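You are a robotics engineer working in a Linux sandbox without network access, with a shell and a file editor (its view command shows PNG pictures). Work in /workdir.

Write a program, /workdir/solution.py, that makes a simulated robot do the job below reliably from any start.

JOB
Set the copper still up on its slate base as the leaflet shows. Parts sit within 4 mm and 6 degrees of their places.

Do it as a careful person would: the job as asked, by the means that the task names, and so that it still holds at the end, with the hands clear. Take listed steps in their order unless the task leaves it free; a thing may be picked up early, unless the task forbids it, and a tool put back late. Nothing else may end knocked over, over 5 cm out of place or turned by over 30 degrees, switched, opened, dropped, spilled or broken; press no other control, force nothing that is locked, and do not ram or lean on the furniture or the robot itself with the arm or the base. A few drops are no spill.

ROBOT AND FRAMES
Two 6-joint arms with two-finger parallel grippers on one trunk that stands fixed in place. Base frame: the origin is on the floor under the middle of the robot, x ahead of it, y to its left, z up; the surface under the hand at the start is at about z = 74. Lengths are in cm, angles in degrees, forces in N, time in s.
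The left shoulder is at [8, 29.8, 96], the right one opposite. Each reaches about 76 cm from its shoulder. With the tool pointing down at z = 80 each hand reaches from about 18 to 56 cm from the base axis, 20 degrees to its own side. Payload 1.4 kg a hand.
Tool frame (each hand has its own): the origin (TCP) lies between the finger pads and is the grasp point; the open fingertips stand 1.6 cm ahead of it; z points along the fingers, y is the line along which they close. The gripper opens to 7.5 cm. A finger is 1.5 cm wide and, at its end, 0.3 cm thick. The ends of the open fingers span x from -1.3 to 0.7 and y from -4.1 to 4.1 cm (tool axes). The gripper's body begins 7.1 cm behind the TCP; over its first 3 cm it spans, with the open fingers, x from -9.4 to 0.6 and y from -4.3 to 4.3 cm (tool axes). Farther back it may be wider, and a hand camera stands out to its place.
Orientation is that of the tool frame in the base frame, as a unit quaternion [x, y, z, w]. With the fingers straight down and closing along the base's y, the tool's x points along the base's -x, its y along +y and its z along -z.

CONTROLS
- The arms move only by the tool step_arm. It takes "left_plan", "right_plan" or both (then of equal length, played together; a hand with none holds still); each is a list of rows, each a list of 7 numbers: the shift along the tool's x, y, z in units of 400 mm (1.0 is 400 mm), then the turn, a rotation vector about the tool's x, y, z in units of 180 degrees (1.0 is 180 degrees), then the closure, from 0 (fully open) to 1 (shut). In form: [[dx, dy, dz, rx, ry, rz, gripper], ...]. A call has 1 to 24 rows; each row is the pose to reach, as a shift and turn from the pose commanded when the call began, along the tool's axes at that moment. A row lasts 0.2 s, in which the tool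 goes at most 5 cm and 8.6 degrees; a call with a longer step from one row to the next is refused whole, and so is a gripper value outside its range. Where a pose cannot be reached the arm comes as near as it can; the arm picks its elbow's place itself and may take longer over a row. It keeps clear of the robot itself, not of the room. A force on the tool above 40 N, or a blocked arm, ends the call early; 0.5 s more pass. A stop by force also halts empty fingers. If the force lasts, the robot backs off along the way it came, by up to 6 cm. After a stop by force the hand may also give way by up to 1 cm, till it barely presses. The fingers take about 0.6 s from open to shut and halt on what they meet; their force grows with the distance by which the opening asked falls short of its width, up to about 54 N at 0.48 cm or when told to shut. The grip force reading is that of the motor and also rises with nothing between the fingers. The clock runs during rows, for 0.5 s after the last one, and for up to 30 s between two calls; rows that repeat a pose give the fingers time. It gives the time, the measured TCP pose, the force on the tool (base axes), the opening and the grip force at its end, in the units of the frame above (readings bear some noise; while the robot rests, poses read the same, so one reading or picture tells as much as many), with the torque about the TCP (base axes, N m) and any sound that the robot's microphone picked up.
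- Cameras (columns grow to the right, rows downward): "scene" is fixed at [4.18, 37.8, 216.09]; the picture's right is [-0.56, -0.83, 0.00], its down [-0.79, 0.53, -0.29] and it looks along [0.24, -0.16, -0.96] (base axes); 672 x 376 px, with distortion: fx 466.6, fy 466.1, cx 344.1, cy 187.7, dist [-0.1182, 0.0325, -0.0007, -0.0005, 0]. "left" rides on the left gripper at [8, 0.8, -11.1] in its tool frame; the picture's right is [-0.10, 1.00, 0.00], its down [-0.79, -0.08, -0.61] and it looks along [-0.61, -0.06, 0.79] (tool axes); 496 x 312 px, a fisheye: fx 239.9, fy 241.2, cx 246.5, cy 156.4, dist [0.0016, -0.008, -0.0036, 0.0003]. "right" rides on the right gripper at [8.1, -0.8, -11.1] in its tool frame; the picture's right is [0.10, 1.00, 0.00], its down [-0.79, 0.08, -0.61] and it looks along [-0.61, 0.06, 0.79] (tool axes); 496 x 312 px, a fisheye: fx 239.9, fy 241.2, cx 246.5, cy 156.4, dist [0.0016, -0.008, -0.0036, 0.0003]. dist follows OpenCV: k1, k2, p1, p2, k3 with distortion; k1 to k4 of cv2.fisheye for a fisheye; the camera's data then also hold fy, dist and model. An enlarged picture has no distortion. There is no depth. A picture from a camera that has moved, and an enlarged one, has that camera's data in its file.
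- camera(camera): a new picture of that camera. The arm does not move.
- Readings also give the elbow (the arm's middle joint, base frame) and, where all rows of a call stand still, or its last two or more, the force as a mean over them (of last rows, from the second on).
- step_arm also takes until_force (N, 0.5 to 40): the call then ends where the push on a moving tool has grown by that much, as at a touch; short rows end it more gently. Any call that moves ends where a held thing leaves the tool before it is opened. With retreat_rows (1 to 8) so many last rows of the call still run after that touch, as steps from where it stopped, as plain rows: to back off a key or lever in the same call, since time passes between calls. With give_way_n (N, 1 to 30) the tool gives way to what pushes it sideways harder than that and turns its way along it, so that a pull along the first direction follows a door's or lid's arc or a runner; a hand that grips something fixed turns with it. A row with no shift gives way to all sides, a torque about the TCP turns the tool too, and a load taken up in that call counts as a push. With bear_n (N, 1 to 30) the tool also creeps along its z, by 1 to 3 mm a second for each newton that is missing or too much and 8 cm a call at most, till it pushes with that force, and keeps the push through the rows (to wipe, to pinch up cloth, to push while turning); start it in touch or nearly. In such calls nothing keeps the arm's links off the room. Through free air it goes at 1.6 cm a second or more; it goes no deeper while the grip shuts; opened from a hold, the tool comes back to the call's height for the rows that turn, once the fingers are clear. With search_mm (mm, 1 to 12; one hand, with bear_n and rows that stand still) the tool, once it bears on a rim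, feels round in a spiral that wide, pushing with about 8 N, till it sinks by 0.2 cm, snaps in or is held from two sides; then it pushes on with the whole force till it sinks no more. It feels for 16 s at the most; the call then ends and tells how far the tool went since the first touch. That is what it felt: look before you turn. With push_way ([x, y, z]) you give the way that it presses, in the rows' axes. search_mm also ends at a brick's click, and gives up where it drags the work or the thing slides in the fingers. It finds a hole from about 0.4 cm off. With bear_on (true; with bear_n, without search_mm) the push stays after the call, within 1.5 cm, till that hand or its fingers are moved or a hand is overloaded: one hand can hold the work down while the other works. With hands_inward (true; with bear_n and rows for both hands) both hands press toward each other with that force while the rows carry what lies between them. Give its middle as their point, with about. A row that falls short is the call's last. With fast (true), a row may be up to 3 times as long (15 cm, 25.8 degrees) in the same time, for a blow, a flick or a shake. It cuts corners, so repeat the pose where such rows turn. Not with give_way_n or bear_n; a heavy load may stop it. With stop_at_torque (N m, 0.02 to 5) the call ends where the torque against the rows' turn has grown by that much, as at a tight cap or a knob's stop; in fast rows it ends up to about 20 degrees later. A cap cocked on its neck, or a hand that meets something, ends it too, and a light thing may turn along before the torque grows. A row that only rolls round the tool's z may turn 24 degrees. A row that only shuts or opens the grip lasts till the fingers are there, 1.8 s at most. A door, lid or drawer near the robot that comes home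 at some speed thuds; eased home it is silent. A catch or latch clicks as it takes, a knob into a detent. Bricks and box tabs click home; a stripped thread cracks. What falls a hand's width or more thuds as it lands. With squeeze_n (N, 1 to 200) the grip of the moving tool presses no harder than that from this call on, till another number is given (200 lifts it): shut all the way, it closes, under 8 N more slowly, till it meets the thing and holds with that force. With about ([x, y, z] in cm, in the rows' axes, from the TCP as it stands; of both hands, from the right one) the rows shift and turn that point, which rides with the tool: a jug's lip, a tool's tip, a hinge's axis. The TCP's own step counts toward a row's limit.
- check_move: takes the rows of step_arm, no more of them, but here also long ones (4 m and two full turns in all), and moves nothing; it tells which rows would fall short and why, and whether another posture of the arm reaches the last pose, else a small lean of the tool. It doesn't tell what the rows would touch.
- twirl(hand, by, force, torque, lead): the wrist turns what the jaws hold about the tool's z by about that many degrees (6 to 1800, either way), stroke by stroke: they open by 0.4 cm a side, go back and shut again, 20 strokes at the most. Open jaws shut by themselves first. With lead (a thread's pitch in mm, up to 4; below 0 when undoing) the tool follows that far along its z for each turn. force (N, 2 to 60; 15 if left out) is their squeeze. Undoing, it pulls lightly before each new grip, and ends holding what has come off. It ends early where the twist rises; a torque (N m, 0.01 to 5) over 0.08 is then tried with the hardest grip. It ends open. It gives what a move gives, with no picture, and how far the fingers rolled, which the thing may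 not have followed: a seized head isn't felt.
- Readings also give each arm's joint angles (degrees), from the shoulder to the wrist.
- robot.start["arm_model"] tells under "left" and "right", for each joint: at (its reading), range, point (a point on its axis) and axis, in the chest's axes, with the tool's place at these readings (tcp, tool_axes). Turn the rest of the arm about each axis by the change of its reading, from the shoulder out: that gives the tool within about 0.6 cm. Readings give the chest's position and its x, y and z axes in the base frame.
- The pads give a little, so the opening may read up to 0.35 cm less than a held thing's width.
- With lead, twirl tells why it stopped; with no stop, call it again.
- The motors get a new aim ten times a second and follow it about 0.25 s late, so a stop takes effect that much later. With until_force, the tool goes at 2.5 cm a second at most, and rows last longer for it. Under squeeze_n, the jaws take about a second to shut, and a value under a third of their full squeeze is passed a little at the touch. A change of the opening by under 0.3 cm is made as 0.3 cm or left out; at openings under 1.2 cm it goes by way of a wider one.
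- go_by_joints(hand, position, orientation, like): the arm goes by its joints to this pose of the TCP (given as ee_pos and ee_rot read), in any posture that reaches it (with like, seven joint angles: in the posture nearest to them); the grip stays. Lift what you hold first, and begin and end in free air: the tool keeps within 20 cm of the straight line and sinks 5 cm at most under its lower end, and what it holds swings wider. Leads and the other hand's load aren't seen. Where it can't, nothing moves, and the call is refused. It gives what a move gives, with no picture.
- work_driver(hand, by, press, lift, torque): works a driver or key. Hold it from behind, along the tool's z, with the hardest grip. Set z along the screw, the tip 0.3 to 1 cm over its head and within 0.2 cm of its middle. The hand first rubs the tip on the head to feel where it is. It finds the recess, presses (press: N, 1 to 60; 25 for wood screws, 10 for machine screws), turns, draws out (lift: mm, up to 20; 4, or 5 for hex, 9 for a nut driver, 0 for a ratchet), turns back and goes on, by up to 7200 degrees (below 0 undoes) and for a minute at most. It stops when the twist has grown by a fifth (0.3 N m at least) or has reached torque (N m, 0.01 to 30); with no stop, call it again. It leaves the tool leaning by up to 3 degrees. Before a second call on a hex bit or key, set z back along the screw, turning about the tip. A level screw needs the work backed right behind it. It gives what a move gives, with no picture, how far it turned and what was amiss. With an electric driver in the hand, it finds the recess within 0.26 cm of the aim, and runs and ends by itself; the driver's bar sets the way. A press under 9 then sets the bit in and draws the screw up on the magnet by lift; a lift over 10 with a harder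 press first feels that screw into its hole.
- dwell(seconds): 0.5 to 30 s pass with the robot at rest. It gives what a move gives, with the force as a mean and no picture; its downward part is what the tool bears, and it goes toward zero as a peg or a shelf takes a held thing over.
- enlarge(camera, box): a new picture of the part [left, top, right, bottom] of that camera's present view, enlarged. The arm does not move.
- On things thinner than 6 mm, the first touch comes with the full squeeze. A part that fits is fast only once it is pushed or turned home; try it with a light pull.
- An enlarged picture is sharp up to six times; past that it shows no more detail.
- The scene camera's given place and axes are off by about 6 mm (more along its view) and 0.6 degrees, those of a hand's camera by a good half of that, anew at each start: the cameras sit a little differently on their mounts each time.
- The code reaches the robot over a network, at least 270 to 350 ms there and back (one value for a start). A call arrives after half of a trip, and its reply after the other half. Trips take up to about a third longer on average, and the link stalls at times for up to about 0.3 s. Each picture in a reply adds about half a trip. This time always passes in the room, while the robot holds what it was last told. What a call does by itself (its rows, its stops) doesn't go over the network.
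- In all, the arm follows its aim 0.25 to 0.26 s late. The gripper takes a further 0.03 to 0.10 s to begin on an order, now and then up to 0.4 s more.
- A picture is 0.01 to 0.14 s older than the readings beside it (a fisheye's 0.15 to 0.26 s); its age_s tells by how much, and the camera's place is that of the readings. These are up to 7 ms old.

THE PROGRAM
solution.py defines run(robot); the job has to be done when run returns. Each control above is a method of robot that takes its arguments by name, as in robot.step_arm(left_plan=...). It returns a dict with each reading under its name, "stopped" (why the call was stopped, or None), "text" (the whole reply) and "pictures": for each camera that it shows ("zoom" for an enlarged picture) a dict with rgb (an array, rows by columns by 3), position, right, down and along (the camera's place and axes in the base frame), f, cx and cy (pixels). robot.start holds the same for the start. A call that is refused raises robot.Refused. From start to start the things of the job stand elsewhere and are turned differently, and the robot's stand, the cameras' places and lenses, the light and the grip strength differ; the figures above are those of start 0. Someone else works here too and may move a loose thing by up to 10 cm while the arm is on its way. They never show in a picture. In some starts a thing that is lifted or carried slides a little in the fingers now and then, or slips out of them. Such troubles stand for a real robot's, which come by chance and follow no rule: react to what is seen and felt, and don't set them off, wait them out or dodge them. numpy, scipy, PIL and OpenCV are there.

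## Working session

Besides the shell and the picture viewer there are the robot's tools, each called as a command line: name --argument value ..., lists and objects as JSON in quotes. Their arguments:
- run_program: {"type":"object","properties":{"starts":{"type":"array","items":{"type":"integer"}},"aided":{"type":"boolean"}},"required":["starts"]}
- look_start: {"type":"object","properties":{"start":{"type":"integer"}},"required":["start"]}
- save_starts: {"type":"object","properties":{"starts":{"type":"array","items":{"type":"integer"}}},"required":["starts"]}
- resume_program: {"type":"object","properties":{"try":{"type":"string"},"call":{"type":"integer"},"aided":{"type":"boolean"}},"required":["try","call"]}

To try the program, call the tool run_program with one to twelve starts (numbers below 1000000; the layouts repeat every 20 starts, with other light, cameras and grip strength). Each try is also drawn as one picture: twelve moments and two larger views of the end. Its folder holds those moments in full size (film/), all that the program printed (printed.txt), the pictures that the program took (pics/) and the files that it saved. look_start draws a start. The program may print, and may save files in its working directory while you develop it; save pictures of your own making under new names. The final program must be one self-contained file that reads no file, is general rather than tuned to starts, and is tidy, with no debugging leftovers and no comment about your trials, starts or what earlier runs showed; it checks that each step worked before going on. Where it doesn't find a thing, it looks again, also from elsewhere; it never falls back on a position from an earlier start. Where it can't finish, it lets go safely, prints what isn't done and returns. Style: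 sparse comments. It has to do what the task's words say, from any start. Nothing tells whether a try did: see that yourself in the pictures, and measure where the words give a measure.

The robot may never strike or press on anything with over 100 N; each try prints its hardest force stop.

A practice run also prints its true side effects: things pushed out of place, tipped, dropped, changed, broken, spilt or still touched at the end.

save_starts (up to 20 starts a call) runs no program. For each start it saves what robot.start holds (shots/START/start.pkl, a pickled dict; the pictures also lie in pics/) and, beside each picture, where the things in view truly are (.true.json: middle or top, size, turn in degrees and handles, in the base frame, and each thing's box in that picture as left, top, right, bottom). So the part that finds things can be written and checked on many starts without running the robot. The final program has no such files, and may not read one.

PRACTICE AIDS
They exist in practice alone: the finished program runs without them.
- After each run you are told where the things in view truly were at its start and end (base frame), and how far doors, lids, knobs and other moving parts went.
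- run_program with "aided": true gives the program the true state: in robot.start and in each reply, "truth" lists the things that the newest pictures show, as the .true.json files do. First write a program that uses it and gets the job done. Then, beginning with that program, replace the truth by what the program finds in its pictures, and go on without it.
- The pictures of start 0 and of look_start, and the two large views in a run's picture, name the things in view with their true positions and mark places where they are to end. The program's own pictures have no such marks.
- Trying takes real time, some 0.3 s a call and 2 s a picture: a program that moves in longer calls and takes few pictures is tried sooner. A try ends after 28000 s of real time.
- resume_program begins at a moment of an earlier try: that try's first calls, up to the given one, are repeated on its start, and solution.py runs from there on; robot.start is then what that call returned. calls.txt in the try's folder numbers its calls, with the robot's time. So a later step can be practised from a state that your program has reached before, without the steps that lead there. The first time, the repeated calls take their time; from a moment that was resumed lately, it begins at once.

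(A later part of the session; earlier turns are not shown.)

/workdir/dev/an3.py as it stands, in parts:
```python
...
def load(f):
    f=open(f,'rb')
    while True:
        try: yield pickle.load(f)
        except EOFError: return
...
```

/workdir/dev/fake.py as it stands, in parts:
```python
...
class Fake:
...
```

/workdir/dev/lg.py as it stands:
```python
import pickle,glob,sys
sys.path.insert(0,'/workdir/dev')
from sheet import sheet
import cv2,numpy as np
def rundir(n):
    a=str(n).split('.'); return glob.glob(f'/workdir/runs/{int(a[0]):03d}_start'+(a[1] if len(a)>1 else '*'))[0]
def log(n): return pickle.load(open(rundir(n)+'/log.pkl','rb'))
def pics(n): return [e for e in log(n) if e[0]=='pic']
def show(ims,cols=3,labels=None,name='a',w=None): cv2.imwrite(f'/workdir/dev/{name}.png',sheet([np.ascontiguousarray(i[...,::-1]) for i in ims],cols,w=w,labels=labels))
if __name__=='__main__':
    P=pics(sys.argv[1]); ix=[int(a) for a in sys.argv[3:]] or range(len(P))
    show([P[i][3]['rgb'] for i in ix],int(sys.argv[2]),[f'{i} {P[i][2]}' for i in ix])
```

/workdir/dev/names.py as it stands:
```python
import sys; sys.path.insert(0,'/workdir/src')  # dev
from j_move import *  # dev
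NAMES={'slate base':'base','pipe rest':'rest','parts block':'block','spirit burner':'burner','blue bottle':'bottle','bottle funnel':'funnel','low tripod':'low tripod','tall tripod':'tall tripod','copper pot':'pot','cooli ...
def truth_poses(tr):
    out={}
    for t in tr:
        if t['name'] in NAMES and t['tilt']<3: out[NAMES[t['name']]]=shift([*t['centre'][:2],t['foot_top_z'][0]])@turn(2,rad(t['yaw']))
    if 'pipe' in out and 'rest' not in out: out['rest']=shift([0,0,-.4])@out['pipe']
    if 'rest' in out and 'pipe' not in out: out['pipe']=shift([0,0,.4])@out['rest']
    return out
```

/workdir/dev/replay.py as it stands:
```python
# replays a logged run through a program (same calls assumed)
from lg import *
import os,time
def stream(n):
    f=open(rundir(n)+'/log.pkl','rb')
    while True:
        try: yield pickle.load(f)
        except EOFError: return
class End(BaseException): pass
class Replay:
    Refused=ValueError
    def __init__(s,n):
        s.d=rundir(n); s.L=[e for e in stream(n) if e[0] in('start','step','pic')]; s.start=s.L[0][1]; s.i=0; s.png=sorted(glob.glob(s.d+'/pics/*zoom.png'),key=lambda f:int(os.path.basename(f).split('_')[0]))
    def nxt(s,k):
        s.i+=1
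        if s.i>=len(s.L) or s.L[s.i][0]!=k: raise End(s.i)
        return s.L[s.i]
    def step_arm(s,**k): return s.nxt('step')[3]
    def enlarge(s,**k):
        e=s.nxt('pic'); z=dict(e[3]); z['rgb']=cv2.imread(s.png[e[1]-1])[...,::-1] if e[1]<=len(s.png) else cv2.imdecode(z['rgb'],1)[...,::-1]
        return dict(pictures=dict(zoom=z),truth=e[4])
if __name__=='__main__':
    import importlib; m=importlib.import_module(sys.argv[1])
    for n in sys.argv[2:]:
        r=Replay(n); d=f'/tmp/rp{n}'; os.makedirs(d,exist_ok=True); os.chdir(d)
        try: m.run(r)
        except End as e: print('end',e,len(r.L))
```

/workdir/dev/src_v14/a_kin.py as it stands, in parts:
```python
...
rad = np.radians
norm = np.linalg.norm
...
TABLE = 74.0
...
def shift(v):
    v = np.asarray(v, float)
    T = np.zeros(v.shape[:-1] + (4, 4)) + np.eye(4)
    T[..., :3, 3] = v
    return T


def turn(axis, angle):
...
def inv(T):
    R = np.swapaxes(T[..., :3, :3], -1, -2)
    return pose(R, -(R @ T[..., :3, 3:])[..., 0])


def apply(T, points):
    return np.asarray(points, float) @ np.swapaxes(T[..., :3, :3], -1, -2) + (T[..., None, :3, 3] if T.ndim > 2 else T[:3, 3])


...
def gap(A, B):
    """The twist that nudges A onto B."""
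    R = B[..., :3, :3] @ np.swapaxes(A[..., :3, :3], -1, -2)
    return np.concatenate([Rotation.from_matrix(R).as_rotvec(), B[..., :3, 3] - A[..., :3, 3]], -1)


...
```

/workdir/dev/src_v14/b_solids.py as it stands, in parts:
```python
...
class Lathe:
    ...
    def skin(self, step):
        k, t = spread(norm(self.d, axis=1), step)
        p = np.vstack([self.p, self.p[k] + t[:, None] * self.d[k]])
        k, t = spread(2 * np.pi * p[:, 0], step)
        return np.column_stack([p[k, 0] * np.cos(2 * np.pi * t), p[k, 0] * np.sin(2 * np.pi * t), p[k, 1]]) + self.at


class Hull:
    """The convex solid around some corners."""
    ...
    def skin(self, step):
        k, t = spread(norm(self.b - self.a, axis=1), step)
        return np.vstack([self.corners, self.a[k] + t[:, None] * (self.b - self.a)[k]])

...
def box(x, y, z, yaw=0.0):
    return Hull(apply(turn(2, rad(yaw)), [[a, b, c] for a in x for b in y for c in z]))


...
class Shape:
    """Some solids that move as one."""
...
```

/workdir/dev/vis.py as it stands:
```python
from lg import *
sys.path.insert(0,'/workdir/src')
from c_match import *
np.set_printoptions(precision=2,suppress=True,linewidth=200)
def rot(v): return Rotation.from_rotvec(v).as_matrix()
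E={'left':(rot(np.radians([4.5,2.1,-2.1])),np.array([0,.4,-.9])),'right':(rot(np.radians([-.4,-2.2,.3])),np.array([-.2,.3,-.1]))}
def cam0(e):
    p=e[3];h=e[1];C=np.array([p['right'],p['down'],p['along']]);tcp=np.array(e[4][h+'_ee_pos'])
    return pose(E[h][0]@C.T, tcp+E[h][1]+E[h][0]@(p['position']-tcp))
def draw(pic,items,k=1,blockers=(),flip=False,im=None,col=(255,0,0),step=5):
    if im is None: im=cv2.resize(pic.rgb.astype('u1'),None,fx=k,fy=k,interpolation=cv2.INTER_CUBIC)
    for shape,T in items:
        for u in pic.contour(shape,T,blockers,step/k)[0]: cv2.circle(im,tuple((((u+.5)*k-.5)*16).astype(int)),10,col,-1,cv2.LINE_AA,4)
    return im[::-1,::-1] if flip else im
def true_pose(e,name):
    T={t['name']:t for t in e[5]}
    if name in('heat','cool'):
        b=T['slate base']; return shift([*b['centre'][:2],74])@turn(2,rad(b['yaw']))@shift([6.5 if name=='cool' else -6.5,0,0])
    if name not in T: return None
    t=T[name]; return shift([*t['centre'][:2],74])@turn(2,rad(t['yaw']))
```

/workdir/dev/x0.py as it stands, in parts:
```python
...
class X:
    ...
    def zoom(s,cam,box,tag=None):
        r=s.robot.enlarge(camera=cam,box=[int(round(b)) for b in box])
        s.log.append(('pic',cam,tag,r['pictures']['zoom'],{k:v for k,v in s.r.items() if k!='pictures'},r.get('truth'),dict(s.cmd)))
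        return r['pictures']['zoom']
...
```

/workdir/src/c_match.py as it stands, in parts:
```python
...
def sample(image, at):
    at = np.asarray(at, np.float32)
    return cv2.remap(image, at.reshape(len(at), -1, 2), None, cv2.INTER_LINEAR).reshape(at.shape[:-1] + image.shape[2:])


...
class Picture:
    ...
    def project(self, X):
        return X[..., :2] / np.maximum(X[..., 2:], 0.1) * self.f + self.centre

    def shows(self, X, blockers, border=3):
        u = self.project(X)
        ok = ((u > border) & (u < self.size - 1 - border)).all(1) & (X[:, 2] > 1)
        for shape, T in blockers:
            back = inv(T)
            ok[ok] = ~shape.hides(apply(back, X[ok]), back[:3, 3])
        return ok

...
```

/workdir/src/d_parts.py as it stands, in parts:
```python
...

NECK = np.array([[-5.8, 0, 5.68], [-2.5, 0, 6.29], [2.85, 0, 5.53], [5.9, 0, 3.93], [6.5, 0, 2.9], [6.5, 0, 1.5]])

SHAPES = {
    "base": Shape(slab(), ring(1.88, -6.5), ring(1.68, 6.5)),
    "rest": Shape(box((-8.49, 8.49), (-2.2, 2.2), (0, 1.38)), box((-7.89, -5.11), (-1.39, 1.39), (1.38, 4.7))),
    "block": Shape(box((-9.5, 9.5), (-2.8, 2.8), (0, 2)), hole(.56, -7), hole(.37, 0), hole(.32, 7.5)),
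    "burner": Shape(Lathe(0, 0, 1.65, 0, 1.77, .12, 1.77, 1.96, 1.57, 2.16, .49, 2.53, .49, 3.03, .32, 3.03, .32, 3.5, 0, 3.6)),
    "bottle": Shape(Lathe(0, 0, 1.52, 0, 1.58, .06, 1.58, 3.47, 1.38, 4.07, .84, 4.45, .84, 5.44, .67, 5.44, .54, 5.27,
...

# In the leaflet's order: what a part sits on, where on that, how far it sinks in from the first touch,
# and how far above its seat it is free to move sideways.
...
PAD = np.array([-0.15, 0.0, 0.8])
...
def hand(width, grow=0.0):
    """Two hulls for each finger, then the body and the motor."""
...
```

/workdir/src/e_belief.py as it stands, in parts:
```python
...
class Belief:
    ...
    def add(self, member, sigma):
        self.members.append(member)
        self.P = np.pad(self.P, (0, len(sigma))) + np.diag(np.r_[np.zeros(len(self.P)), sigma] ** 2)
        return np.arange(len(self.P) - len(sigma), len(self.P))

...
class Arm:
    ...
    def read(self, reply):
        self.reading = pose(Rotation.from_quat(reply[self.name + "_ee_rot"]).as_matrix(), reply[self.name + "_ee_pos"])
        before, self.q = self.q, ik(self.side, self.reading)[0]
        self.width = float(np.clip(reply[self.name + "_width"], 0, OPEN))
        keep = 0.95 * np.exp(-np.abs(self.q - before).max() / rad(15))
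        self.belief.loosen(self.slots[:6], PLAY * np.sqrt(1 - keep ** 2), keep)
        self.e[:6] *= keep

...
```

```bash
cd /workdir/dev; python3 - <<'E'
from replay import *
from names import *
last={}
for e in stream('16.36'):
    if e[0]=='pic' and e[4]:
        for t in e[4]:
            if 'funnel' in t['name']:
                k=(t['centre'],t['size'],t['yaw'],t['tilt'],t['foot_top_z'])
                if k!=last.get(0): print(e[1],k); last[0]=k
E
rm -f a.png; python3 sv.py 16.36 3 400 42 44:raw 45; cat ../runs/016_start36/printed.txt | tail; sed -n 95,104p ../runs/016_start36/calls.txt | cut -c1-200; python3 - <<'E'
import sys; sys.path.insert(0,'/workdir/dev')
from fake import *
for k in range(20):
    tr={NAMES.get(t['name'],t['name']):t for t in Fake(k).start['truth']}
    print(k,' '.join(f"{n[:4]}({tr[n]['centre'][0]:.0f},{tr[n]['centre'][1]:.0f},z{tr[n]['foot_top_z'][0]-74:.1f},t{tr[n]['tilt']})" for n in ('base','block','rest','funnel','coil','thermometer') if n in tr), tr['base']['yaw'])
E
```

```text
1 ([38.7, 1.7, 75.6], [3.7, 3.7, 3.3], -99.0, 0, [74.0, 77.3])
42 ([35.9, -6.1, 75.2], [3.7, 3.7, 3.3], -92.0, 60, [72.5, 77.8])
failed funnel
95 183.2 s step_arm
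96 184.7 s step_arm
97 188.5 s step_arm
98 188.9 s enlarge
99 190.7 s step_arm
100 194.5 s step_arm
101 194.9 s enlarge
102 195.6 s enlarge
103 196.2 s enlarge
104 197.7 s step_arm
0 base(54,7,z0.0,t0) bloc(34,-25,z0.0,t0) funn(44,-22,z0.0,t0) coil(30,-11,z0.0,t0) ther(52,-39,z0.0,t0) 143.0
1 base(58,5,z0.0,t0) bloc(34,-25,z0.0,t0) funn(45,-7,z0.0,t0) coil(43,-33,z0.0,t0) ther(44,-13,z0.0,t0) -93.0
2 base(51,-7,z0.0,t0) bloc(34,-30,z0.0,t0) funn(49,-48,z0.0,t0) coil(68,-14,z0.0,t0) ther(56,-26,z0.0,t0) -92.0
3 base(48,-7,z0.0,t0) rest(28,-18,z0.0,t0) funn(61,-28,z0.0,t0) coil(44,-40,z0.0,t0) ther(41,-50,z0.0,t0) 171.0
4 base(60,15,z0.0,t0) rest(40,16,z0.0,t0) funn(48,2,z0.0,t0) coil(34,-5,z0.0,t0) ther(47,-37,z0.0,t0) -7.0
5 base(64,8,z0.0,t0) bloc(39,-25,z0.0,t0) funn(34,6,z0.0,t0) coil(46,-32,z0.0,t0) ther(45,-24,z0.0,t0) -100.0
6 base(67,-13,z0.0,t0) bloc(39,-35,z0.0,t0) funn(39,-49,z0.0,t0) coil(44,-41,z0.0,t0) ther(43,-9,z0.0,t0) 161.0
7 base(53,3,z0.0,t0) bloc(34,-25,z0.0,t0) funn(42,-16,z0.0,t0) coil(37,-42,z0.0,t0) ther(70,-11,z0.0,t0) -71.0
8 base(70,-1,z0.0,t0) bloc(34,-25,z0.0,t0) funn(42,-35,z0.0,t0) coil(58,-29,z0.0,t0) ther(27,-15,z0.0,t0) -17.0
9 base(43,-1,z0.0,t0) bloc(29,-30,z0.0,t0) funn(30,-44,z0.0,t0) coil(29,-11,z0.0,t0) ther(52,-47,z0.0,t0) -81.0
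10 base(54,10,z0.0,t0) bloc(34,-25,z0.0,t0) funn(46,-35,z0.0,t0) coil(60,-23,z0.0,t0) ther(56,-30,z0.0,t0) 177.0
11 base(56,6,z0.0,t0) rest(36,7,z0.0,t0) funn(50,-22,z0.0,t0) coil(51,-10,z-1.0,t90) ther(29,-8,z0.0,t0) 1.0
12 base(53,18,z0.0,t0) bloc(29,-10,z0.0,t0) funn(70,-1,z0.0,t0) coil(31,-28,z0.0,t0) ther(44,-1,z0.0,t0) -85.0
13 base(60,-1,z0.0,t0) bloc(34,-25,z0.0,t0) funn(51,-30,z0.0,t0) coil(51,-45,z0.0,t0) ther(67,-31,z0.0,t0) 6.0
14 base(64,-2,z0.0,t0) bloc(39,-25,z0.0,t0) funn(59,-29,z0.0,t0) coil(48,-31,z0.0,t0) ther(56,-20,z0.0,t0) 86.0
15 base(67,-1,z0.0,t0) bloc(34,-20,z0.0,t0) funn(32,-2,z0.0,t0) coil(67,-17,z0.0,t0) ther(26,-25,z0.0,t0) -27.0
16 base(59,3,z0.0,t0) bloc(39,-25,z0.0,t0) funn(39,2,z0.0,t0) coil(48,-17,z0.0,t0) ther(58,-26,z0.0,t0) -91.0
17 base(50,8,z0.0,t0) bloc(34,-15,z0.0,t0) funn(37,-35,z0.0,t0) coil(45,-13,z0.0,t0) ther(75,-2,z0.0,t0) 94.0
18 base(56,4,z0.0,t0) bloc(34,-25,z0.0,t0) funn(34,-42,z0.0,t0) coil(44,-16,z0.0,t0) ther(32,-9,z0.0,t0) 179.0
19 base(60,3,z0.0,t0) bloc(39,-25,z0.0,t0) funn(46,-5,z0.0,t0) coil(43,-46,z0.0,t0) ther(52,-34,z0.0,t0) -70.0
```

View /workdir/dev/a.png

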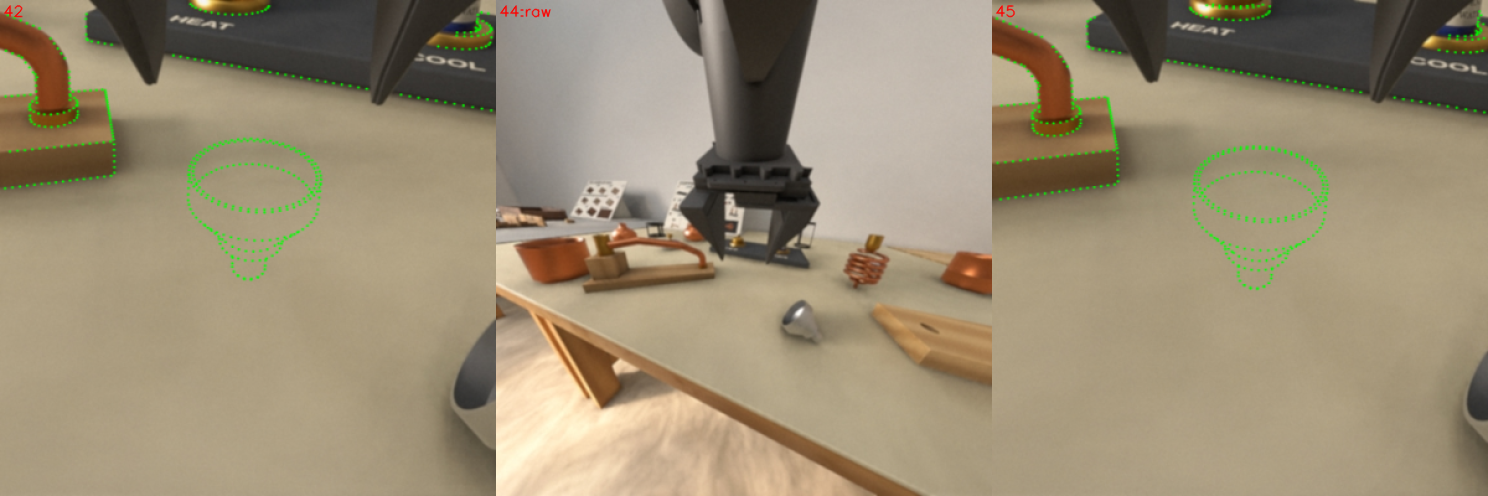

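```bash
cd /workdir; ls runs | head -20 | tr '\n' ' '; grep -l '"scene"' runs/00[1-4]*/pics/*zoom.json | head; cat runs/001*/calls.txt | head -20; cd dev; rm -f a.png; python3 sv.py 16.38 6 300 2:raw 3:raw 4:raw 5:raw 6:raw 7:raw 8:raw 9:raw 13:raw 14:raw 15:raw 16:raw 17:raw 18:raw
```

```text
002_start0 003_start3 004_start0 005_start0 006_start0 006_start21 007_start0 008_start0 009_start0 010_start0 011_start6 012_start0 012_start21 012_start42 013_start0 013_start1 013_start10 013_start12 013_start2 013_start9 cat: 'runs/001*/calls.txt': No such file or directory
```

View /workdir/dev/a.png

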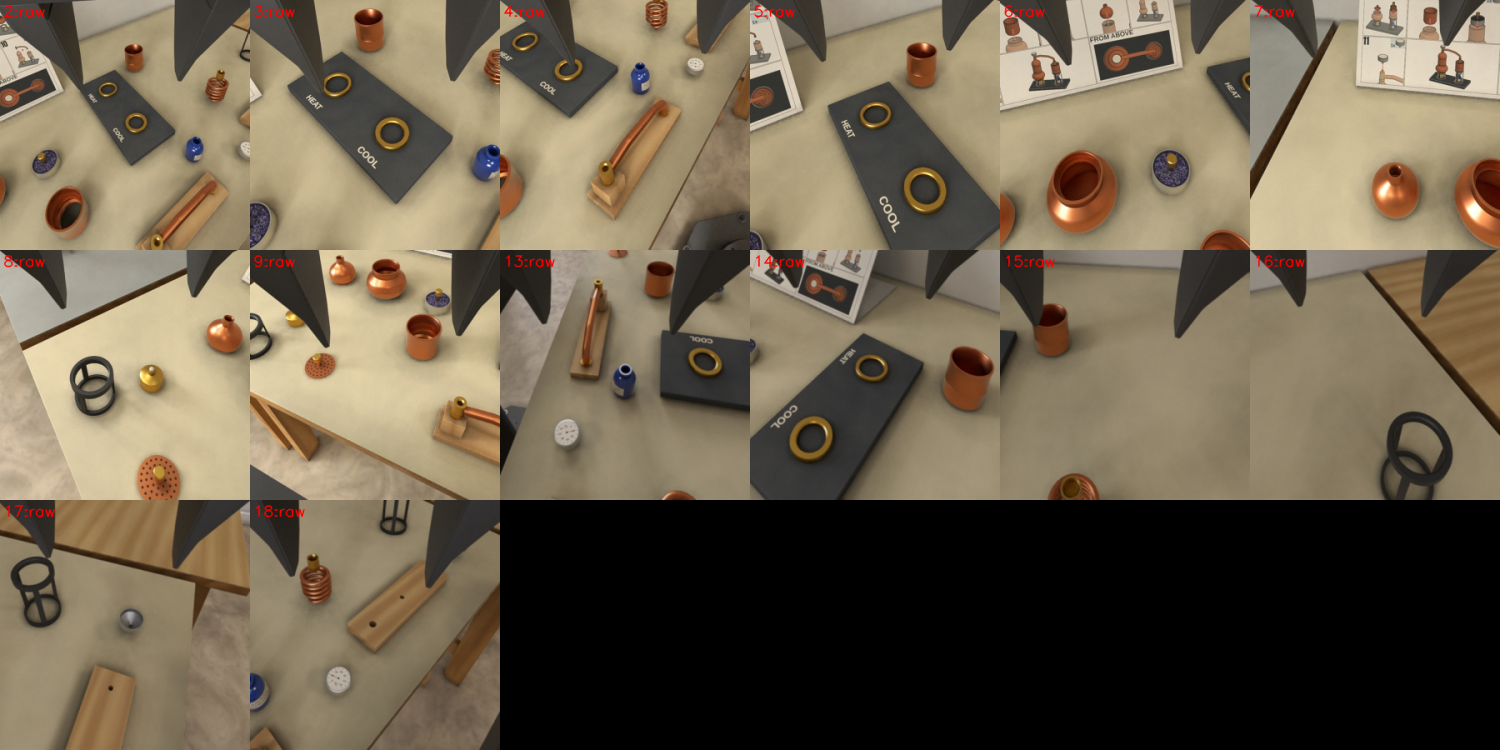

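View /workdir/shots/8/pics/000_scene.png

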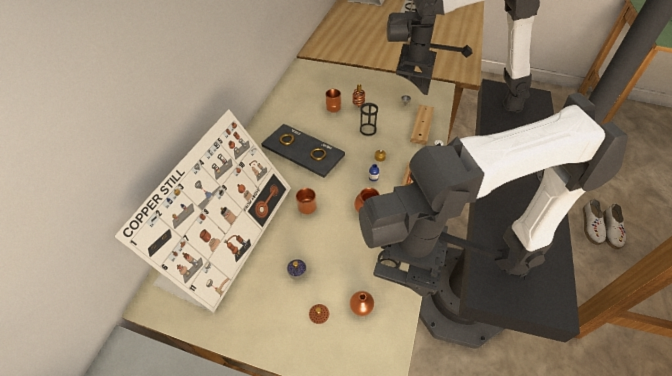

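```bash
cd /workdir; grep -n "scene" runs/00[2-5]*/solution.py | cut -c1-220 | head; ls runs/002*/pics | head -30 | tr '\n' ' '; python3 - <<'E'
import json,glob
for f in sorted(glob.glob('/workdir/runs/00[23]*/pics/*zoom.json'))[:14]:
    j=json.load(open(f)); print(f[14:],{k:j[k] for k in j if k in('position','f','cx','cy')})
for k in range(0,20,2):
    j=json.load(open(f'/workdir/shots/{k}/pics/000_scene.json')); print(k,j['position'],j['along'],j['f'])
E
```

```text
runs/002_start0/solution.py:8:        r = robot.enlarge(camera="scene", box=b)
runs/004_start0/solution.py:5:            r = robot.enlarge(camera="scene", box=[x-20,y-5,x+60,y+40])
000_left.json 000_left.png 000_right.json 000_right.png 000_scene.json 000_scene.png 001_zoom.json 001_zoom.png 002_zoom.json 002_zoom.png 003_zoom.json 003_zoom.png 004_zoom.json 004_zoom.png 005_zoom.json 005_zoom.png 006_zoom.json 006_zoom.png 007_zoom.json 007_zoom.png 002_start0/pics/001_zoom.json {'position': [4.18, 37.8, 216.09], 'f': 1127.1, 'cx': 695.5, 'cy': 371.5}
002_start0/pics/002_zoom.json {'position': [4.18, 37.8, 216.09], 'f': 2124.4, 'cx': 1193.9, 'cy': 458.9}
002_start0/pics/003_zoom.json {'position': [4.18, 37.8, 216.09], 'f': 2129.0, 'cx': 1005.5, 'cy': 550.8}
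002_start0/pics/004_zoom.json {'position': [4.18, 37.8, 216.09], 'f': 2126.6, 'cx': 818.0, 'cy': 664.7}
002_start0/pics/005_zoom.json {'position': [4.18, 37.8, 216.09], 'f': 1726.4, 'cx': 652.2, 'cy': -8.6}
002_start0/pics/006_zoom.json {'position': [4.18, 37.8, 216.09], 'f': 1346.8, 'cx': 318.6, 'cy': 284.0}
002_start0/pics/007_zoom.json {'position': [4.18, 37.8, 216.09], 'f': 1320.0, 'cx': 43.8, 'cy': 370.7}
0 [4.18, 37.8, 216.09] [0.243, -0.1633, -0.9562] 466.6
2 [-0.8, 104.52, 156.43] [0.4179, -0.7102, -0.5666] 466.6
4 [16.81, -49.62, 168.94] [0.2939, 0.4988, -0.8153] 319.8
6 [25.31, 61.0, 170.41] [0.222, -0.5072, -0.8327] 369.3
8 [32.72, 76.47, 159.26] [0.1767, -0.5987, -0.7812] 362.6
10 [16.97, -44.87, 173.7] [0.259, 0.5032, -0.8245] 364.8
12 [-67.18, 116.64, 196.12] [0.6075, -0.5091, -0.6097] 466.6
14 [-7.7, 94.99, 181.49] [0.4144, -0.5806, -0.7008] 466.6
16 [27.97, 70.02, 165.29] [0.2307, -0.5594, -0.7962] 439.4
18 [-81.95, -144.72, 210.41] [0.5443, 0.6357, -0.5474] 466.6
```

```bash
cd /workdir/dev; cat sheet.py; python3 - <<'E'
from replay import *
ims=[];lab=[]
for n in ['14.1','14.2','14.7','14.9','16.20','16.23','16.24','16.25','16.30','16.33','16.36','16.38']:
    for e in stream(n):
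        if e[0]=='pic':
            if e[1] in(2,11): ims.append(cv2.resize(cv2.imdecode(e[3]['rgb'],1)[::-1,::-1,::-1],(250,250),interpolation=cv2.INTER_AREA)); lab.append(f'{n}:{e[1]}')
            if e[1]>11: break
os.system('rm -f a.png'); show(ims,6,lab)
E
```

```text
import sys,cv2,numpy as np,glob
def sheet(ims,cols=4,w=None,labels=None):
    w=w or min(496,1500//cols)
    out=[]
    for i,im in enumerate(ims):
        s=w/max(im.shape[:2]); im=cv2.resize(im,None,fx=s,fy=s,interpolation=cv2.INTER_AREA)
        if labels: cv2.putText(im,str(labels[i]),(3,16),0,0.5,(0,0,255),1,cv2.LINE_AA)
        out.append(im)
    h=max(o.shape[0] for o in out)
    out=[cv2.copyMakeBorder(o,0,h-o.shape[0],0,w-o.shape[1],0) for o in out]
    while len(out)%cols: out.append(np.zeros_like(out[0]))
    return np.vstack([np.hstack(out[i:i+cols]) for i in range(0,len(out),cols)])
if __name__=='__main__':
    run=glob.glob(f'/workdir/runs/{int(sys.argv[1]):03d}_*')[0]
    fs=[glob.glob(f'{run}/pics/{int(n):03d}_*.png')[0] for n in sys.argv[3:]]
    cv2.imwrite('/workdir/dev/a.png',sheet([cv2.imread(f) for f in fs],int(sys.argv[2]),labels=sys.argv[3:]))
```

View /workdir/dev/a.png

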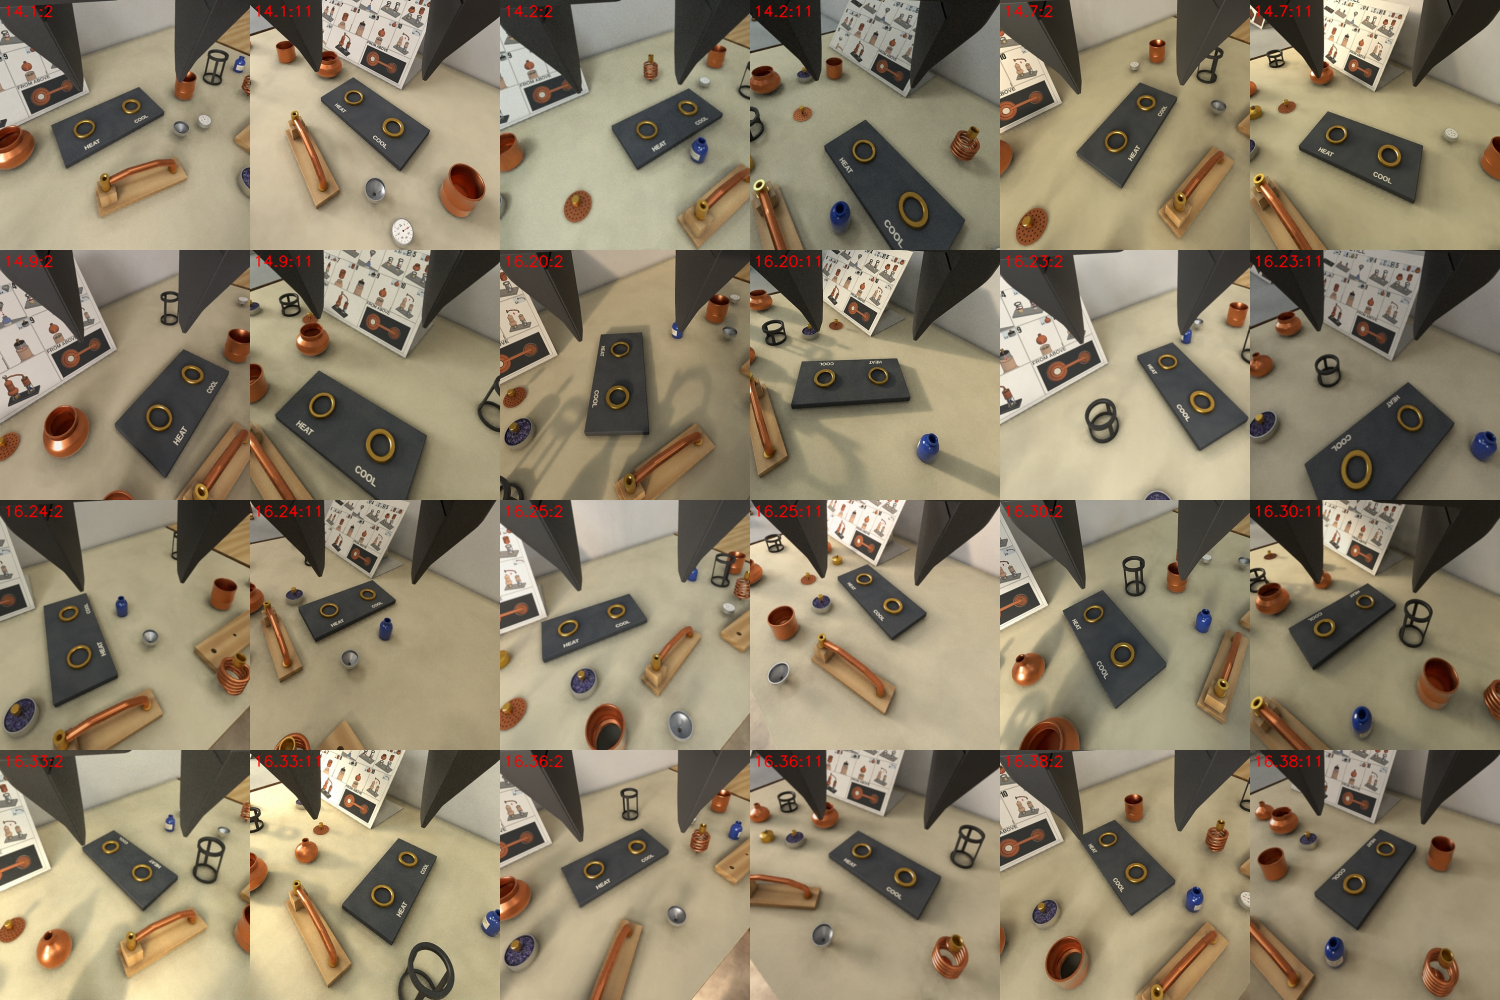

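```bash
cd /workdir/dev; cat > slide.py <<'E'
from replay import *
from names import *
for n in sys.argv[1:]:
    prev={}; out=[]
    for e in stream(n):
        if e[0]=='op' and e[1]=='pass_to': prev={e[2]:None} if e[3] else {}
        if e[0]=='state':
            s=e[2]
            for k in prev:
                T=inv(s['tool'])@s['things'][k]
                if prev[k] is not None:
                    g=gap(prev[k],T); g[3:]=apply(T@inv(prev[k]),PAD)-PAD
                    if norm(g[:3])>rad(3) or norm(g[3:])>.2: out.append(f"{k}@{e[1]} {np.degrees(norm(g[:3])):.0f}deg {norm(g[3:]):.1f}")
                prev[k]=T
    print(n,'; '.join(out))
E
python3 slide.py 14.1 14.2 14.7 14.9 16.20 16.23 16.24 16.25 16.30 16.33 16.36 16.38; python3 - <<'E'
import sys; sys.path.insert(0,'/workdir/dev')
from fake import *
for k in range(20):
    print(k,[(t['name'][:14],t['centre'],t['size'],t['yaw'],t['tilt']) for t in Fake(k).start['truth'] if t['name'] not in NAMES][:3])
E
```

```text
14.1 
14.2 bucket@128 1deg 0.7; column@182 2deg 0.6
14.7 low tripod@72 0deg 0.6
14.9 
16.20 tall tripod@77 4deg 0.3; steam plate@119 6deg 1.0; steam plate@124 9deg 0.5
16.23 
16.24 coil@158 7deg 0.2
16.25 tall tripod@80 1deg 0.5; bucket@110 0deg 0.3; bucket@111 0deg 0.3
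16.30 pipe@222 2deg 0.3
16.33 bucket@115 1deg 0.8
16.36 
16.38 
0 []
1 []
2 []
3 []
4 []
5 []
6 []
7 []
8 []
9 []
10 []
11 []
12 []
13 []
14 []
15 []
16 []
17 []
18 []
19 []
```

```bash
cd /workdir/dev; cat leaf.py | cut -c1-220; python3 - <<'E'
from replay import *
from names import *
S=set()
for n in ['14.1','14.2','16.23','16.24','16.36']:
  for e in stream(n):
    if e[0]=='pic' and e[4]:
        for t in e[4]:
            if t['name'] not in NAMES and (n,t['name']) not in S: S.add((n,t['name'])); print(n,t)
E
rm -f a.png; python3 - <<'E'
from replay import *
ims=[cv2.imread(f'/workdir/shots/{k}/pics/000_scene.png')[...,::-1] for k in (2,4,10,12)]
show(ims,2,w=672)
E
```

```text
import json,cv2,numpy as np,glob
# mosaic of the leaflet, rectified
def load(p):
    j=json.load(open(p[:-4]+'.json')); return cv2.imread(p),j
im0,j0=load('runs/002_start0/pics/001_zoom.png')
c=np.float32([[139,196],[467,26],[555,216],[280,373]])
n=np.float32([[(u-j0['cx'])/j0['f'],(v-j0['cy'])/j0['f']] for u,v in c])
W,H=1500,1060
Hm=cv2.getPerspectiveTransform(n,np.float32([[0,0],[W,0],[W,H],[0,H]]))
acc=np.zeros((H,W,3));w=np.zeros((H,W))
for p in sorted(glob.glob('runs/004_start0/pics/*zoom.png'))[:16]:
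    im,j=load(p)
    K=np.array([[j['f'],0,j['cx']],[0,j['f'],j['cy']],[0,0,1]])
    M=Hm@np.linalg.inv(K)
    m=cv2.warpPerspective(np.ones(im.shape[:2],np.float32),M,(W,H))>0.999
    acc+=cv2.warpPerspective(im,M,(W,H),flags=cv2.INTER_CUBIC)*m[...,None];w+=m
o=(acc/np.maximum(w,1)[...,None]).astype(np.uint8)
cv2.imwrite('dev/leaf.png',o)
14.1 {'name': 'leaflet', 'centre': [80.7, 25.7, 87.3], 'size': [42.0, 19.3, 26.5], 'yaw': -88.0, 'tilt': 0, 'foot_top_z': [74.0, 100.5]}
14.2 {'name': 'leaflet', 'centre': [82.7, 26.6, 87.3], 'size': [42.0, 19.3, 26.5], 'yaw': -89.0, 'tilt': 0, 'foot_top_z': [74.0, 100.5]}
16.23 {'name': 'leaflet', 'centre': [73.4, 25.7, 87.3], 'size': [42.0, 19.3, 26.5], 'yaw': -86.0, 'tilt': 0, 'foot_top_z': [74.0, 100.5]}
16.24 {'name': 'leaflet', 'centre': [85.2, 42.3, 87.3], 'size': [42.0, 19.3, 26.5], 'yaw': -92.0, 'tilt': 0, 'foot_top_z': [74.0, 100.5]}
```

View /workdir/dev/a.png

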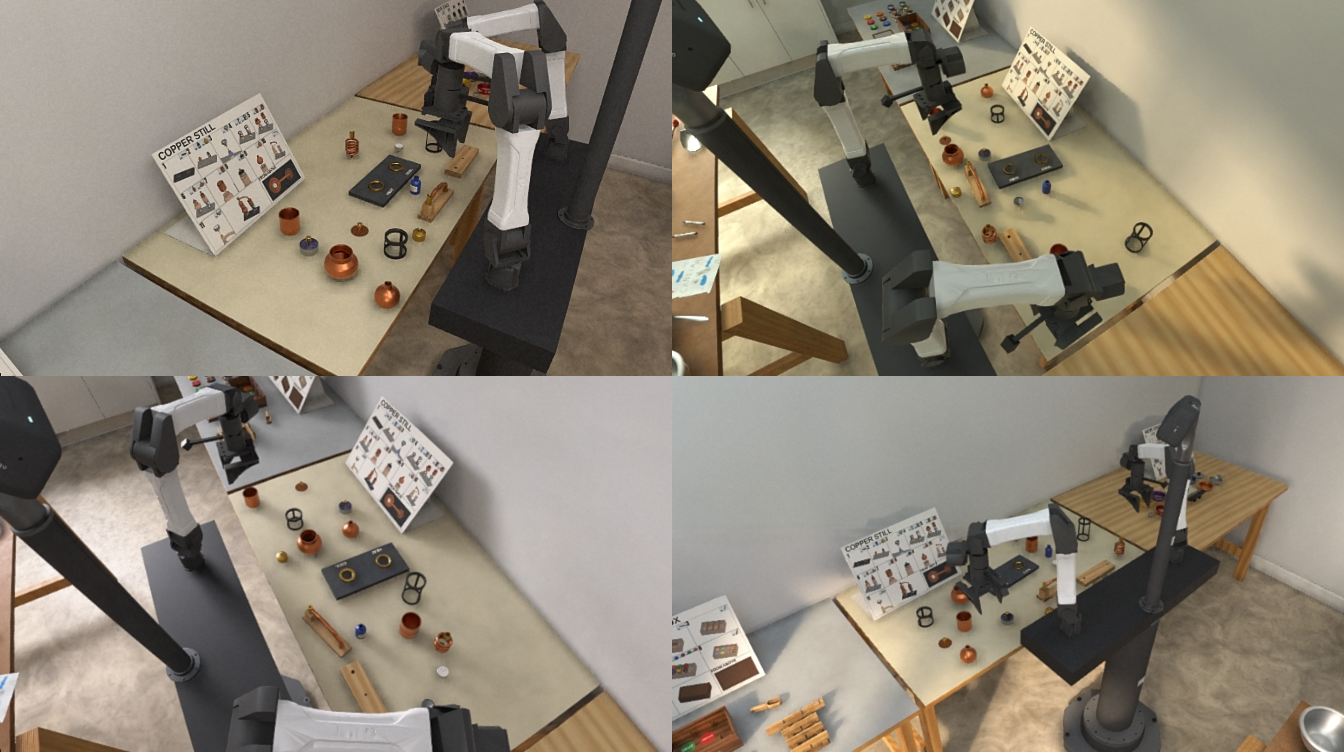

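View /workdir/dev/leaf.png

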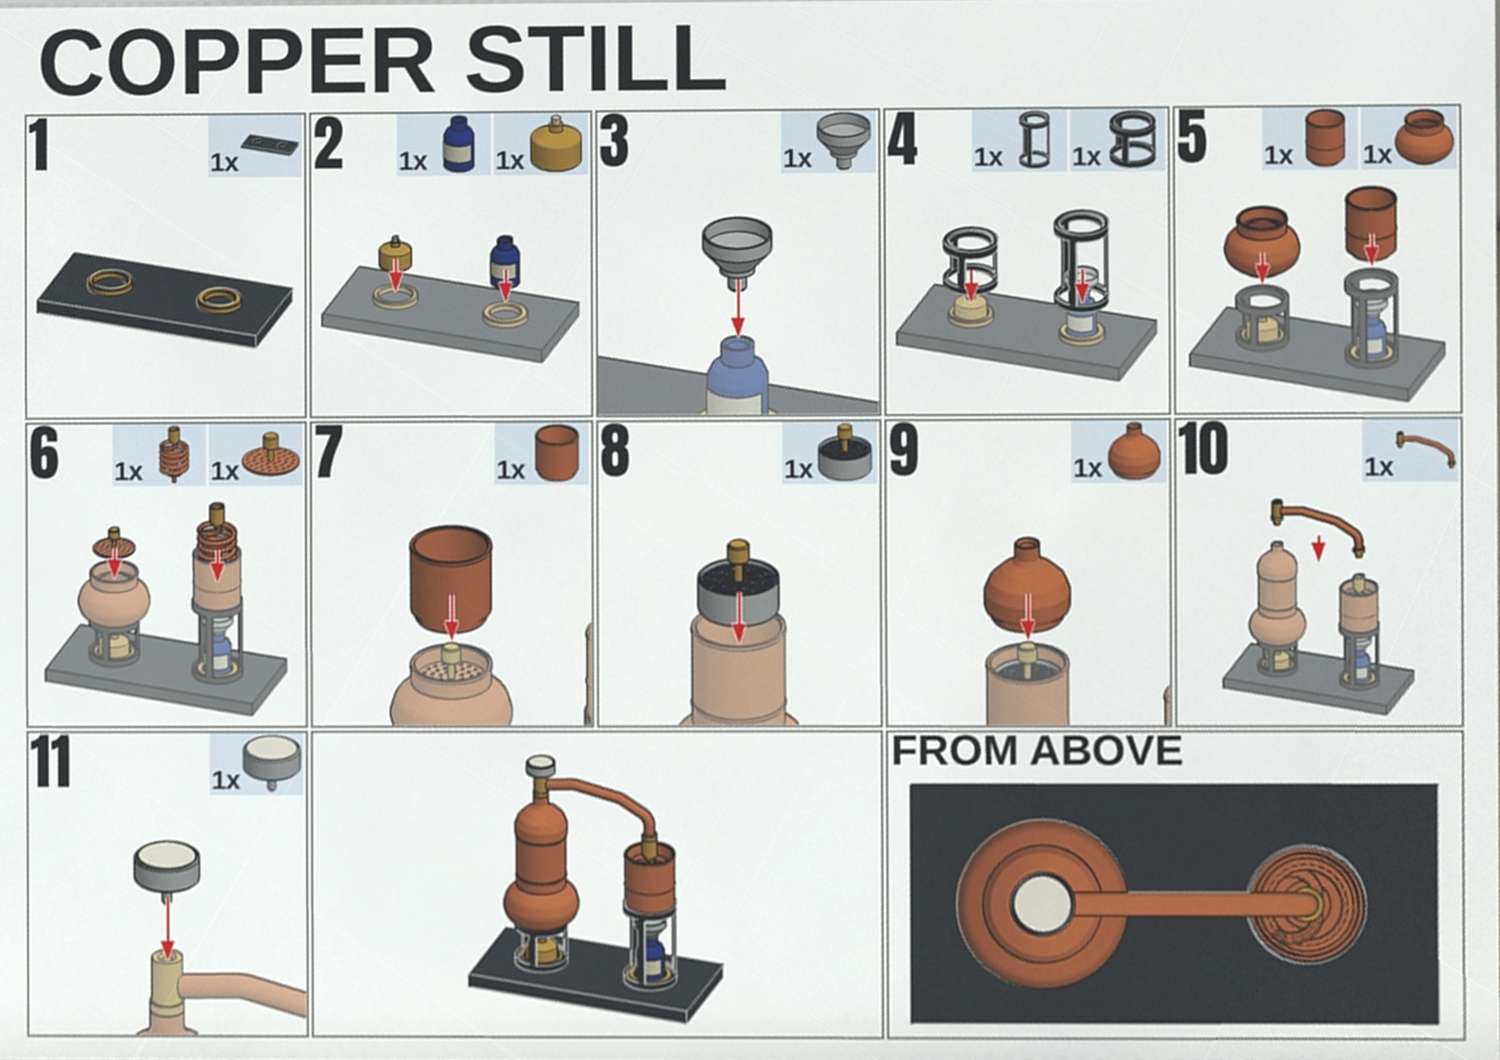

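```bash
cd /workdir/dev; cat > col.py <<'E'
from replay import *
from names import *
RUNS=['14.1','14.2','14.7','14.9','16.20','16.23','16.24','16.25','16.30','16.33','16.36','16.38']
def tiles(n,upto=18):
    P={}
    for e in stream(n):
        if e[0]=='pic':
            if e[1]>upto: return
            z=dict(e[3]); z['rgb']=cv2.imdecode(z['rgb'],1)[...,::-1]; pic=Picture(z); tr=e[4]
        if e[0]=='state' and e[1]>1 and e[1]!=10: yield e[1],pic,e[2],tr
def tints(pic,cam):
    L=np.log(cv2.GaussianBlur(pic.rgb,(0,0),1.5)+6); F=np.dstack([L[...,0]-L[...,1],L[...,2]-L[...,1],L[...,1]])
    u=np.mgrid[4:496:8,4:496:8].reshape(2,-1).T; D=np.column_stack([(u-pic.centre)/pic.f,np.ones(len(u))])@cam[:3,:3].T
    X=cam[:3,3]+D*((TABLE-cam[2,3])/np.minimum(D[:,2],-1e-3))[:,None]
    ok=(X[:,0]>24)&(X[:,0]<66)&(abs(X[:,1])<55); f=F[u[:,1],u[:,0]][ok]
    f=f[f[:,2]>np.percentile(f[:,2],80)-.6]
    return F-np.median(f,0),u[ok],X[ok]
if __name__=='__main__':
  S={}
  for n in RUNS:
    for k,pic,s,tr in tiles(n):
        F,u,X=tints(pic,s['cam']); back=inv(s['cam']); items={m:(SHAPES[m],back@T) for m,T in s['things'].items()}; H=[(hand(7.5,.3),back@T) for T,w in s['tools'].values()]
        for m,(sh,T) in items.items():
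            P=apply(T,sh.skin[::max(1,len(sh.skin)//150)]*[.85,.85,1]); ok=pic.shows(P,H+[v for o,v in items.items() if o!=m and not(m=='pipe' and o=='rest')])
            if ok.mean()>.5: S.setdefault(m,[]).append(sample(F,pic.project(P[ok])))
        ok=pic.shows(apply(back,X),H+list(items.values())); S.setdefault('table',[]).append(F[u[ok,1],u[ok,0]])
  for m,v in S.items():
    a=np.vstack(v); md=np.array([np.median(x,0) for x in v])
    print(m.ljust(12),len(v),*[np.percentile(a[:,i],[15,50,85]) for i in range(3)],'| medians',*[np.percentile(md[:,i],[3,97]) for i in range(3)])
  print([np.percentile(a[:,i],[1,3,97,99]) for i in range(3)] if m=='table' else [np.percentile(np.vstack(S['table'])[:,i],[1,3,97,99]) for i in range(3)])
E
python3 col.py
```

```text
base         87 [-0.08656514 -0.06881107  0.14912561] [-0.4030511   0.17414922  0.20077121] [-1.11229709 -0.869569   -0.67528863] | medians [-0.08219492 -0.04173867] [0.11647122 0.20076539] [-1.00533154 -0.70809118]
rest         51 [0.1547314  0.18001886 0.21632953] [-0.26051459 -0.20136686 -0.15895188] [-0.65387937 -0.34858617 -0.16424192] | medians [0.15651347 0.20297296] [-0.25019063 -0.14257029] [-0.68628335 -0.13050091]
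bottle       50 [-0.36565533 -0.20278927 -0.07131149] [0.36838091 0.67416906 0.86844351] [-1.13881893 -0.88159198 -0.57287289] | medians [-0.30024925 -0.10139875] [0.46386486 0.79882276] [-1.07075083 -0.64808302]
funnel       45 [-0.06609573 -0.04214332 -0.00458326] [0.01674448 0.13552935 0.17129507] [-0.58511524 -0.33209604 -0.15974896] | medians [-0.05734832 -0.00272323] [0.01603205 0.16460313] [-0.50088019 -0.21014382]
tall tripod  38 [-0.02887148 -0.00906397  0.00522246] [0.00438265 0.03815262 0.10096307] [-1.22442797 -0.90655166 -0.31315957] | medians [-0.01892521 -0.00149798] [0.01717787 0.07052731] [-1.08593708 -0.77158249]
pot          43 [0.47249278 0.53621235 0.88685707] [-0.53647062 -0.40054764 -0.28764535] [-1.66438155 -0.84694377 -0.57612454] | medians [0.51284563 0.68494744] [-0.46371411 -0.36762599] [-1.27893525 -0.70518254]
bucket       44 [0.43302617 0.51591873 0.97954997] [-0.49457854 -0.40987343 -0.25745499] [-1.75066075 -0.76115108 -0.6177361 ] | medians [0.49404462 0.76436103] [-0.49006356 -0.31303251] [-1.11095625 -0.62176723]
pipe         55 [0.21148943 0.41688773 0.49618919] [-0.41585838 -0.30233163 -0.20231142] [-0.81517566 -0.62240684 -0.33933962] | medians [0.34169943 0.47625208] [-0.33465511 -0.2449752 ] [-0.79280366 -0.47716415]
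thermometer  41 [-0.0431072  -0.03312253 -0.0072838 ] [0.04246849 0.12285332 0.13802819] [-0.20753351  0.13195281  0.24384522] | medians [-0.04392532 -0.02154661] [0.09792833 0.13921191] [-0.01093365  0.2593748 ]
table        192 [-0.00858068 -0.00037634  0.0103428 ] [-0.01308441  0.00052786  0.01158806] [-0.16095877  0.00474119  0.08480582] | medians [-0.00288356  0.000554  ] [-0.00108063  0.00292276] [-0.01024366  0.03518156]
steam plate  46 [0.28376013 0.44906083 0.49661834] [-0.60294749 -0.2941252  -0.23844692] [-0.9081547  -0.71855563 -0.45944444] | medians [0.36946287 0.51020162] [-0.33923942 -0.22332887] [-0.93042052 -0.50513326]
basket       50 [-0.0120041   0.01195758  0.11376933] [-0.04871125  0.15871367  0.4616488 ] [-1.04515671 -0.70531738 -0.29582779] | medians [-0.0050923   0.03611854] [-0.00493554  0.39802309] [-0.9294955  -0.40732432]
column       32 [0.35276704 0.50878623 0.86845111] [-0.62307921 -0.40223444 -0.21741045] [-1.67570568 -0.85968912 -0.57121008] | medians [0.42037428 0.5394523 ] [-0.4691111  -0.27673922] [-1.11190362 -0.7348556 ]
dome         36 [0.35792529 0.50146243 0.54572357] [-0.46484644 -0.36652763 -0.20886252] [-0.89930047 -0.7228305  -0.36701607] | medians [0.47725448 0.52858863] [-0.40682349 -0.33074421] [-0.9079014  -0.56401238]
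burner       26 [0.11600569 0.20022155 0.24141996] [-0.75355212 -0.62870443 -0.36628771] [-0.63787029 -0.43627802 -0.0814735 ] | medians [0.17915021 0.2216577 ] [-0.65979898 -0.56361216] [-0.54376926 -0.36445004]
low tripod   38 [-0.03482374 -0.00709359  0.01432596] [-0.00874982  0.02624061  0.10523093] [-1.33527596 -1.00662982 -0.37919623] | medians [-0.02233684  0.03142212] [-0.00247706  0.05200766] [-1.16723152 -0.70896435]
block        22 [0.14286872 0.16622287 0.18625141] [-0.21926365 -0.19153917 -0.16398577] [-0.30516971 -0.1710067  -0.07886956] | medians [0.15769323 0.1819463 ] [-0.21665559 -0.16779534] [-0.24941001 -0.11810167]
coil         32 [0.28808592 0.45582446 0.53305492] [-0.50372715 -0.31451836 -0.18743766] [-0.98750719 -0.73913097 -0.45727833] | medians [0.38804689 0.49001194] [-0.42733601 -0.22760585] [-0.85723616 -0.64430878]
[array([-0.03088795, -0.02098402,  0.0775286 ,  0.22508394]), array([-0.23304166, -0.04450433,  0.02723086,  0.04597291]), array([-0.75303007, -0.49418188,  0.16023303,  0.21142961])]
```

```bash
cd /workdir/src; cp -r /workdir/src /workdir/dev/src_v16; python3 - <<'E'
import re
s=open('d_parts.py').read()
s=s.replace('''NECK = np''','''def board():
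    """The leaflet in strips, so that its slope counts as an obstacle, and the dark panel printed on it."""
    lean = shift([0, -9.65, 0]) @ turn(0, rad(-28))
    strips = [box((-21, 21), (0, .1), (z, z + 7.5)) for z in (0, 7.5, 15, 22.5)] + [box((4.5, 19.3), (-.05, 0), (1, 7.8))]
    return Shape(*[Hull(apply(lean, s.corners)) for s in strips])


NECK = np''')
s=s.replace('''    "rest": Shape(''','''    "leaflet": board(),
    "rest": Shape(''')
s=s.replace('''# In the leaflet's order''','''# Mean and spread of log(red / green), log(blue / green) and log(green), taken against the table's.
MATERIALS = {
    "table": (0, 0, -.05, .025, .035, .3),
    "slate": (-.07, .17, -.87, .05, .07, .25),
    "wood": (.18, -.2, -.3, .045, .06, .3),
    "copper": (.55, -.38, -.85, .2, .15, .5),
    "brass": (.2, -.63, -.45, .07, .17, .35),
    "blue": (-.2, .67, -.87, .15, .22, .4),
    "iron": (-.01, .04, -1.05, .04, .06, .28),
    "steel": (-.04, .13, -.33, .04, .06, .25),
    "white": (-.035, .125, .12, .035, .045, .22),
    "lavender": (.01, .35, -.85, .07, .15, .3),
}
MADE_OF = {
    "base": "slate iron brass", "leaflet": "white steel", "rest": "wood", "block": "wood", "burner": "brass", "bottle": "blue",
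    "funnel": "steel slate white", "low tripod": "iron slate", "tall tripod": "iron slate", "pot": "copper", "bucket": "copper",
    "steam plate": "copper brass", "coil": "copper brass", "column": "copper", "basket": "lavender steel iron brass",
    "dome": "copper", "pipe": "copper brass", "thermometer": "white steel",
}

# In the leaflet's order''')
open('d_parts.py','w').write(s)
E
cd ../dev; sed -i "s/^NAMES={/NAMES={'leaflet':'leaflet',/" names.py; cat > lf.py <<'E'
from col import *
from vis import draw
ims=[]
for n in ['14.1','14.2','16.23','16.24']:
    L=None
    for e in stream(n):
        if e[0]=='pic' and e[4]:
            L=truth_poses(e[4]).get('leaflet',L)
            if L is not None: break
    for k,pic,s,tr in tiles(n):
        if k in(6,11): ims.append(draw(pic,[(SHAPES['leaflet'],inv(s['cam'])@L)],1,flip=True,col=(0,255,0)))
show(ims,4)
E
rm -f a.png; python3 lf.py
```

```text
(no output)
```

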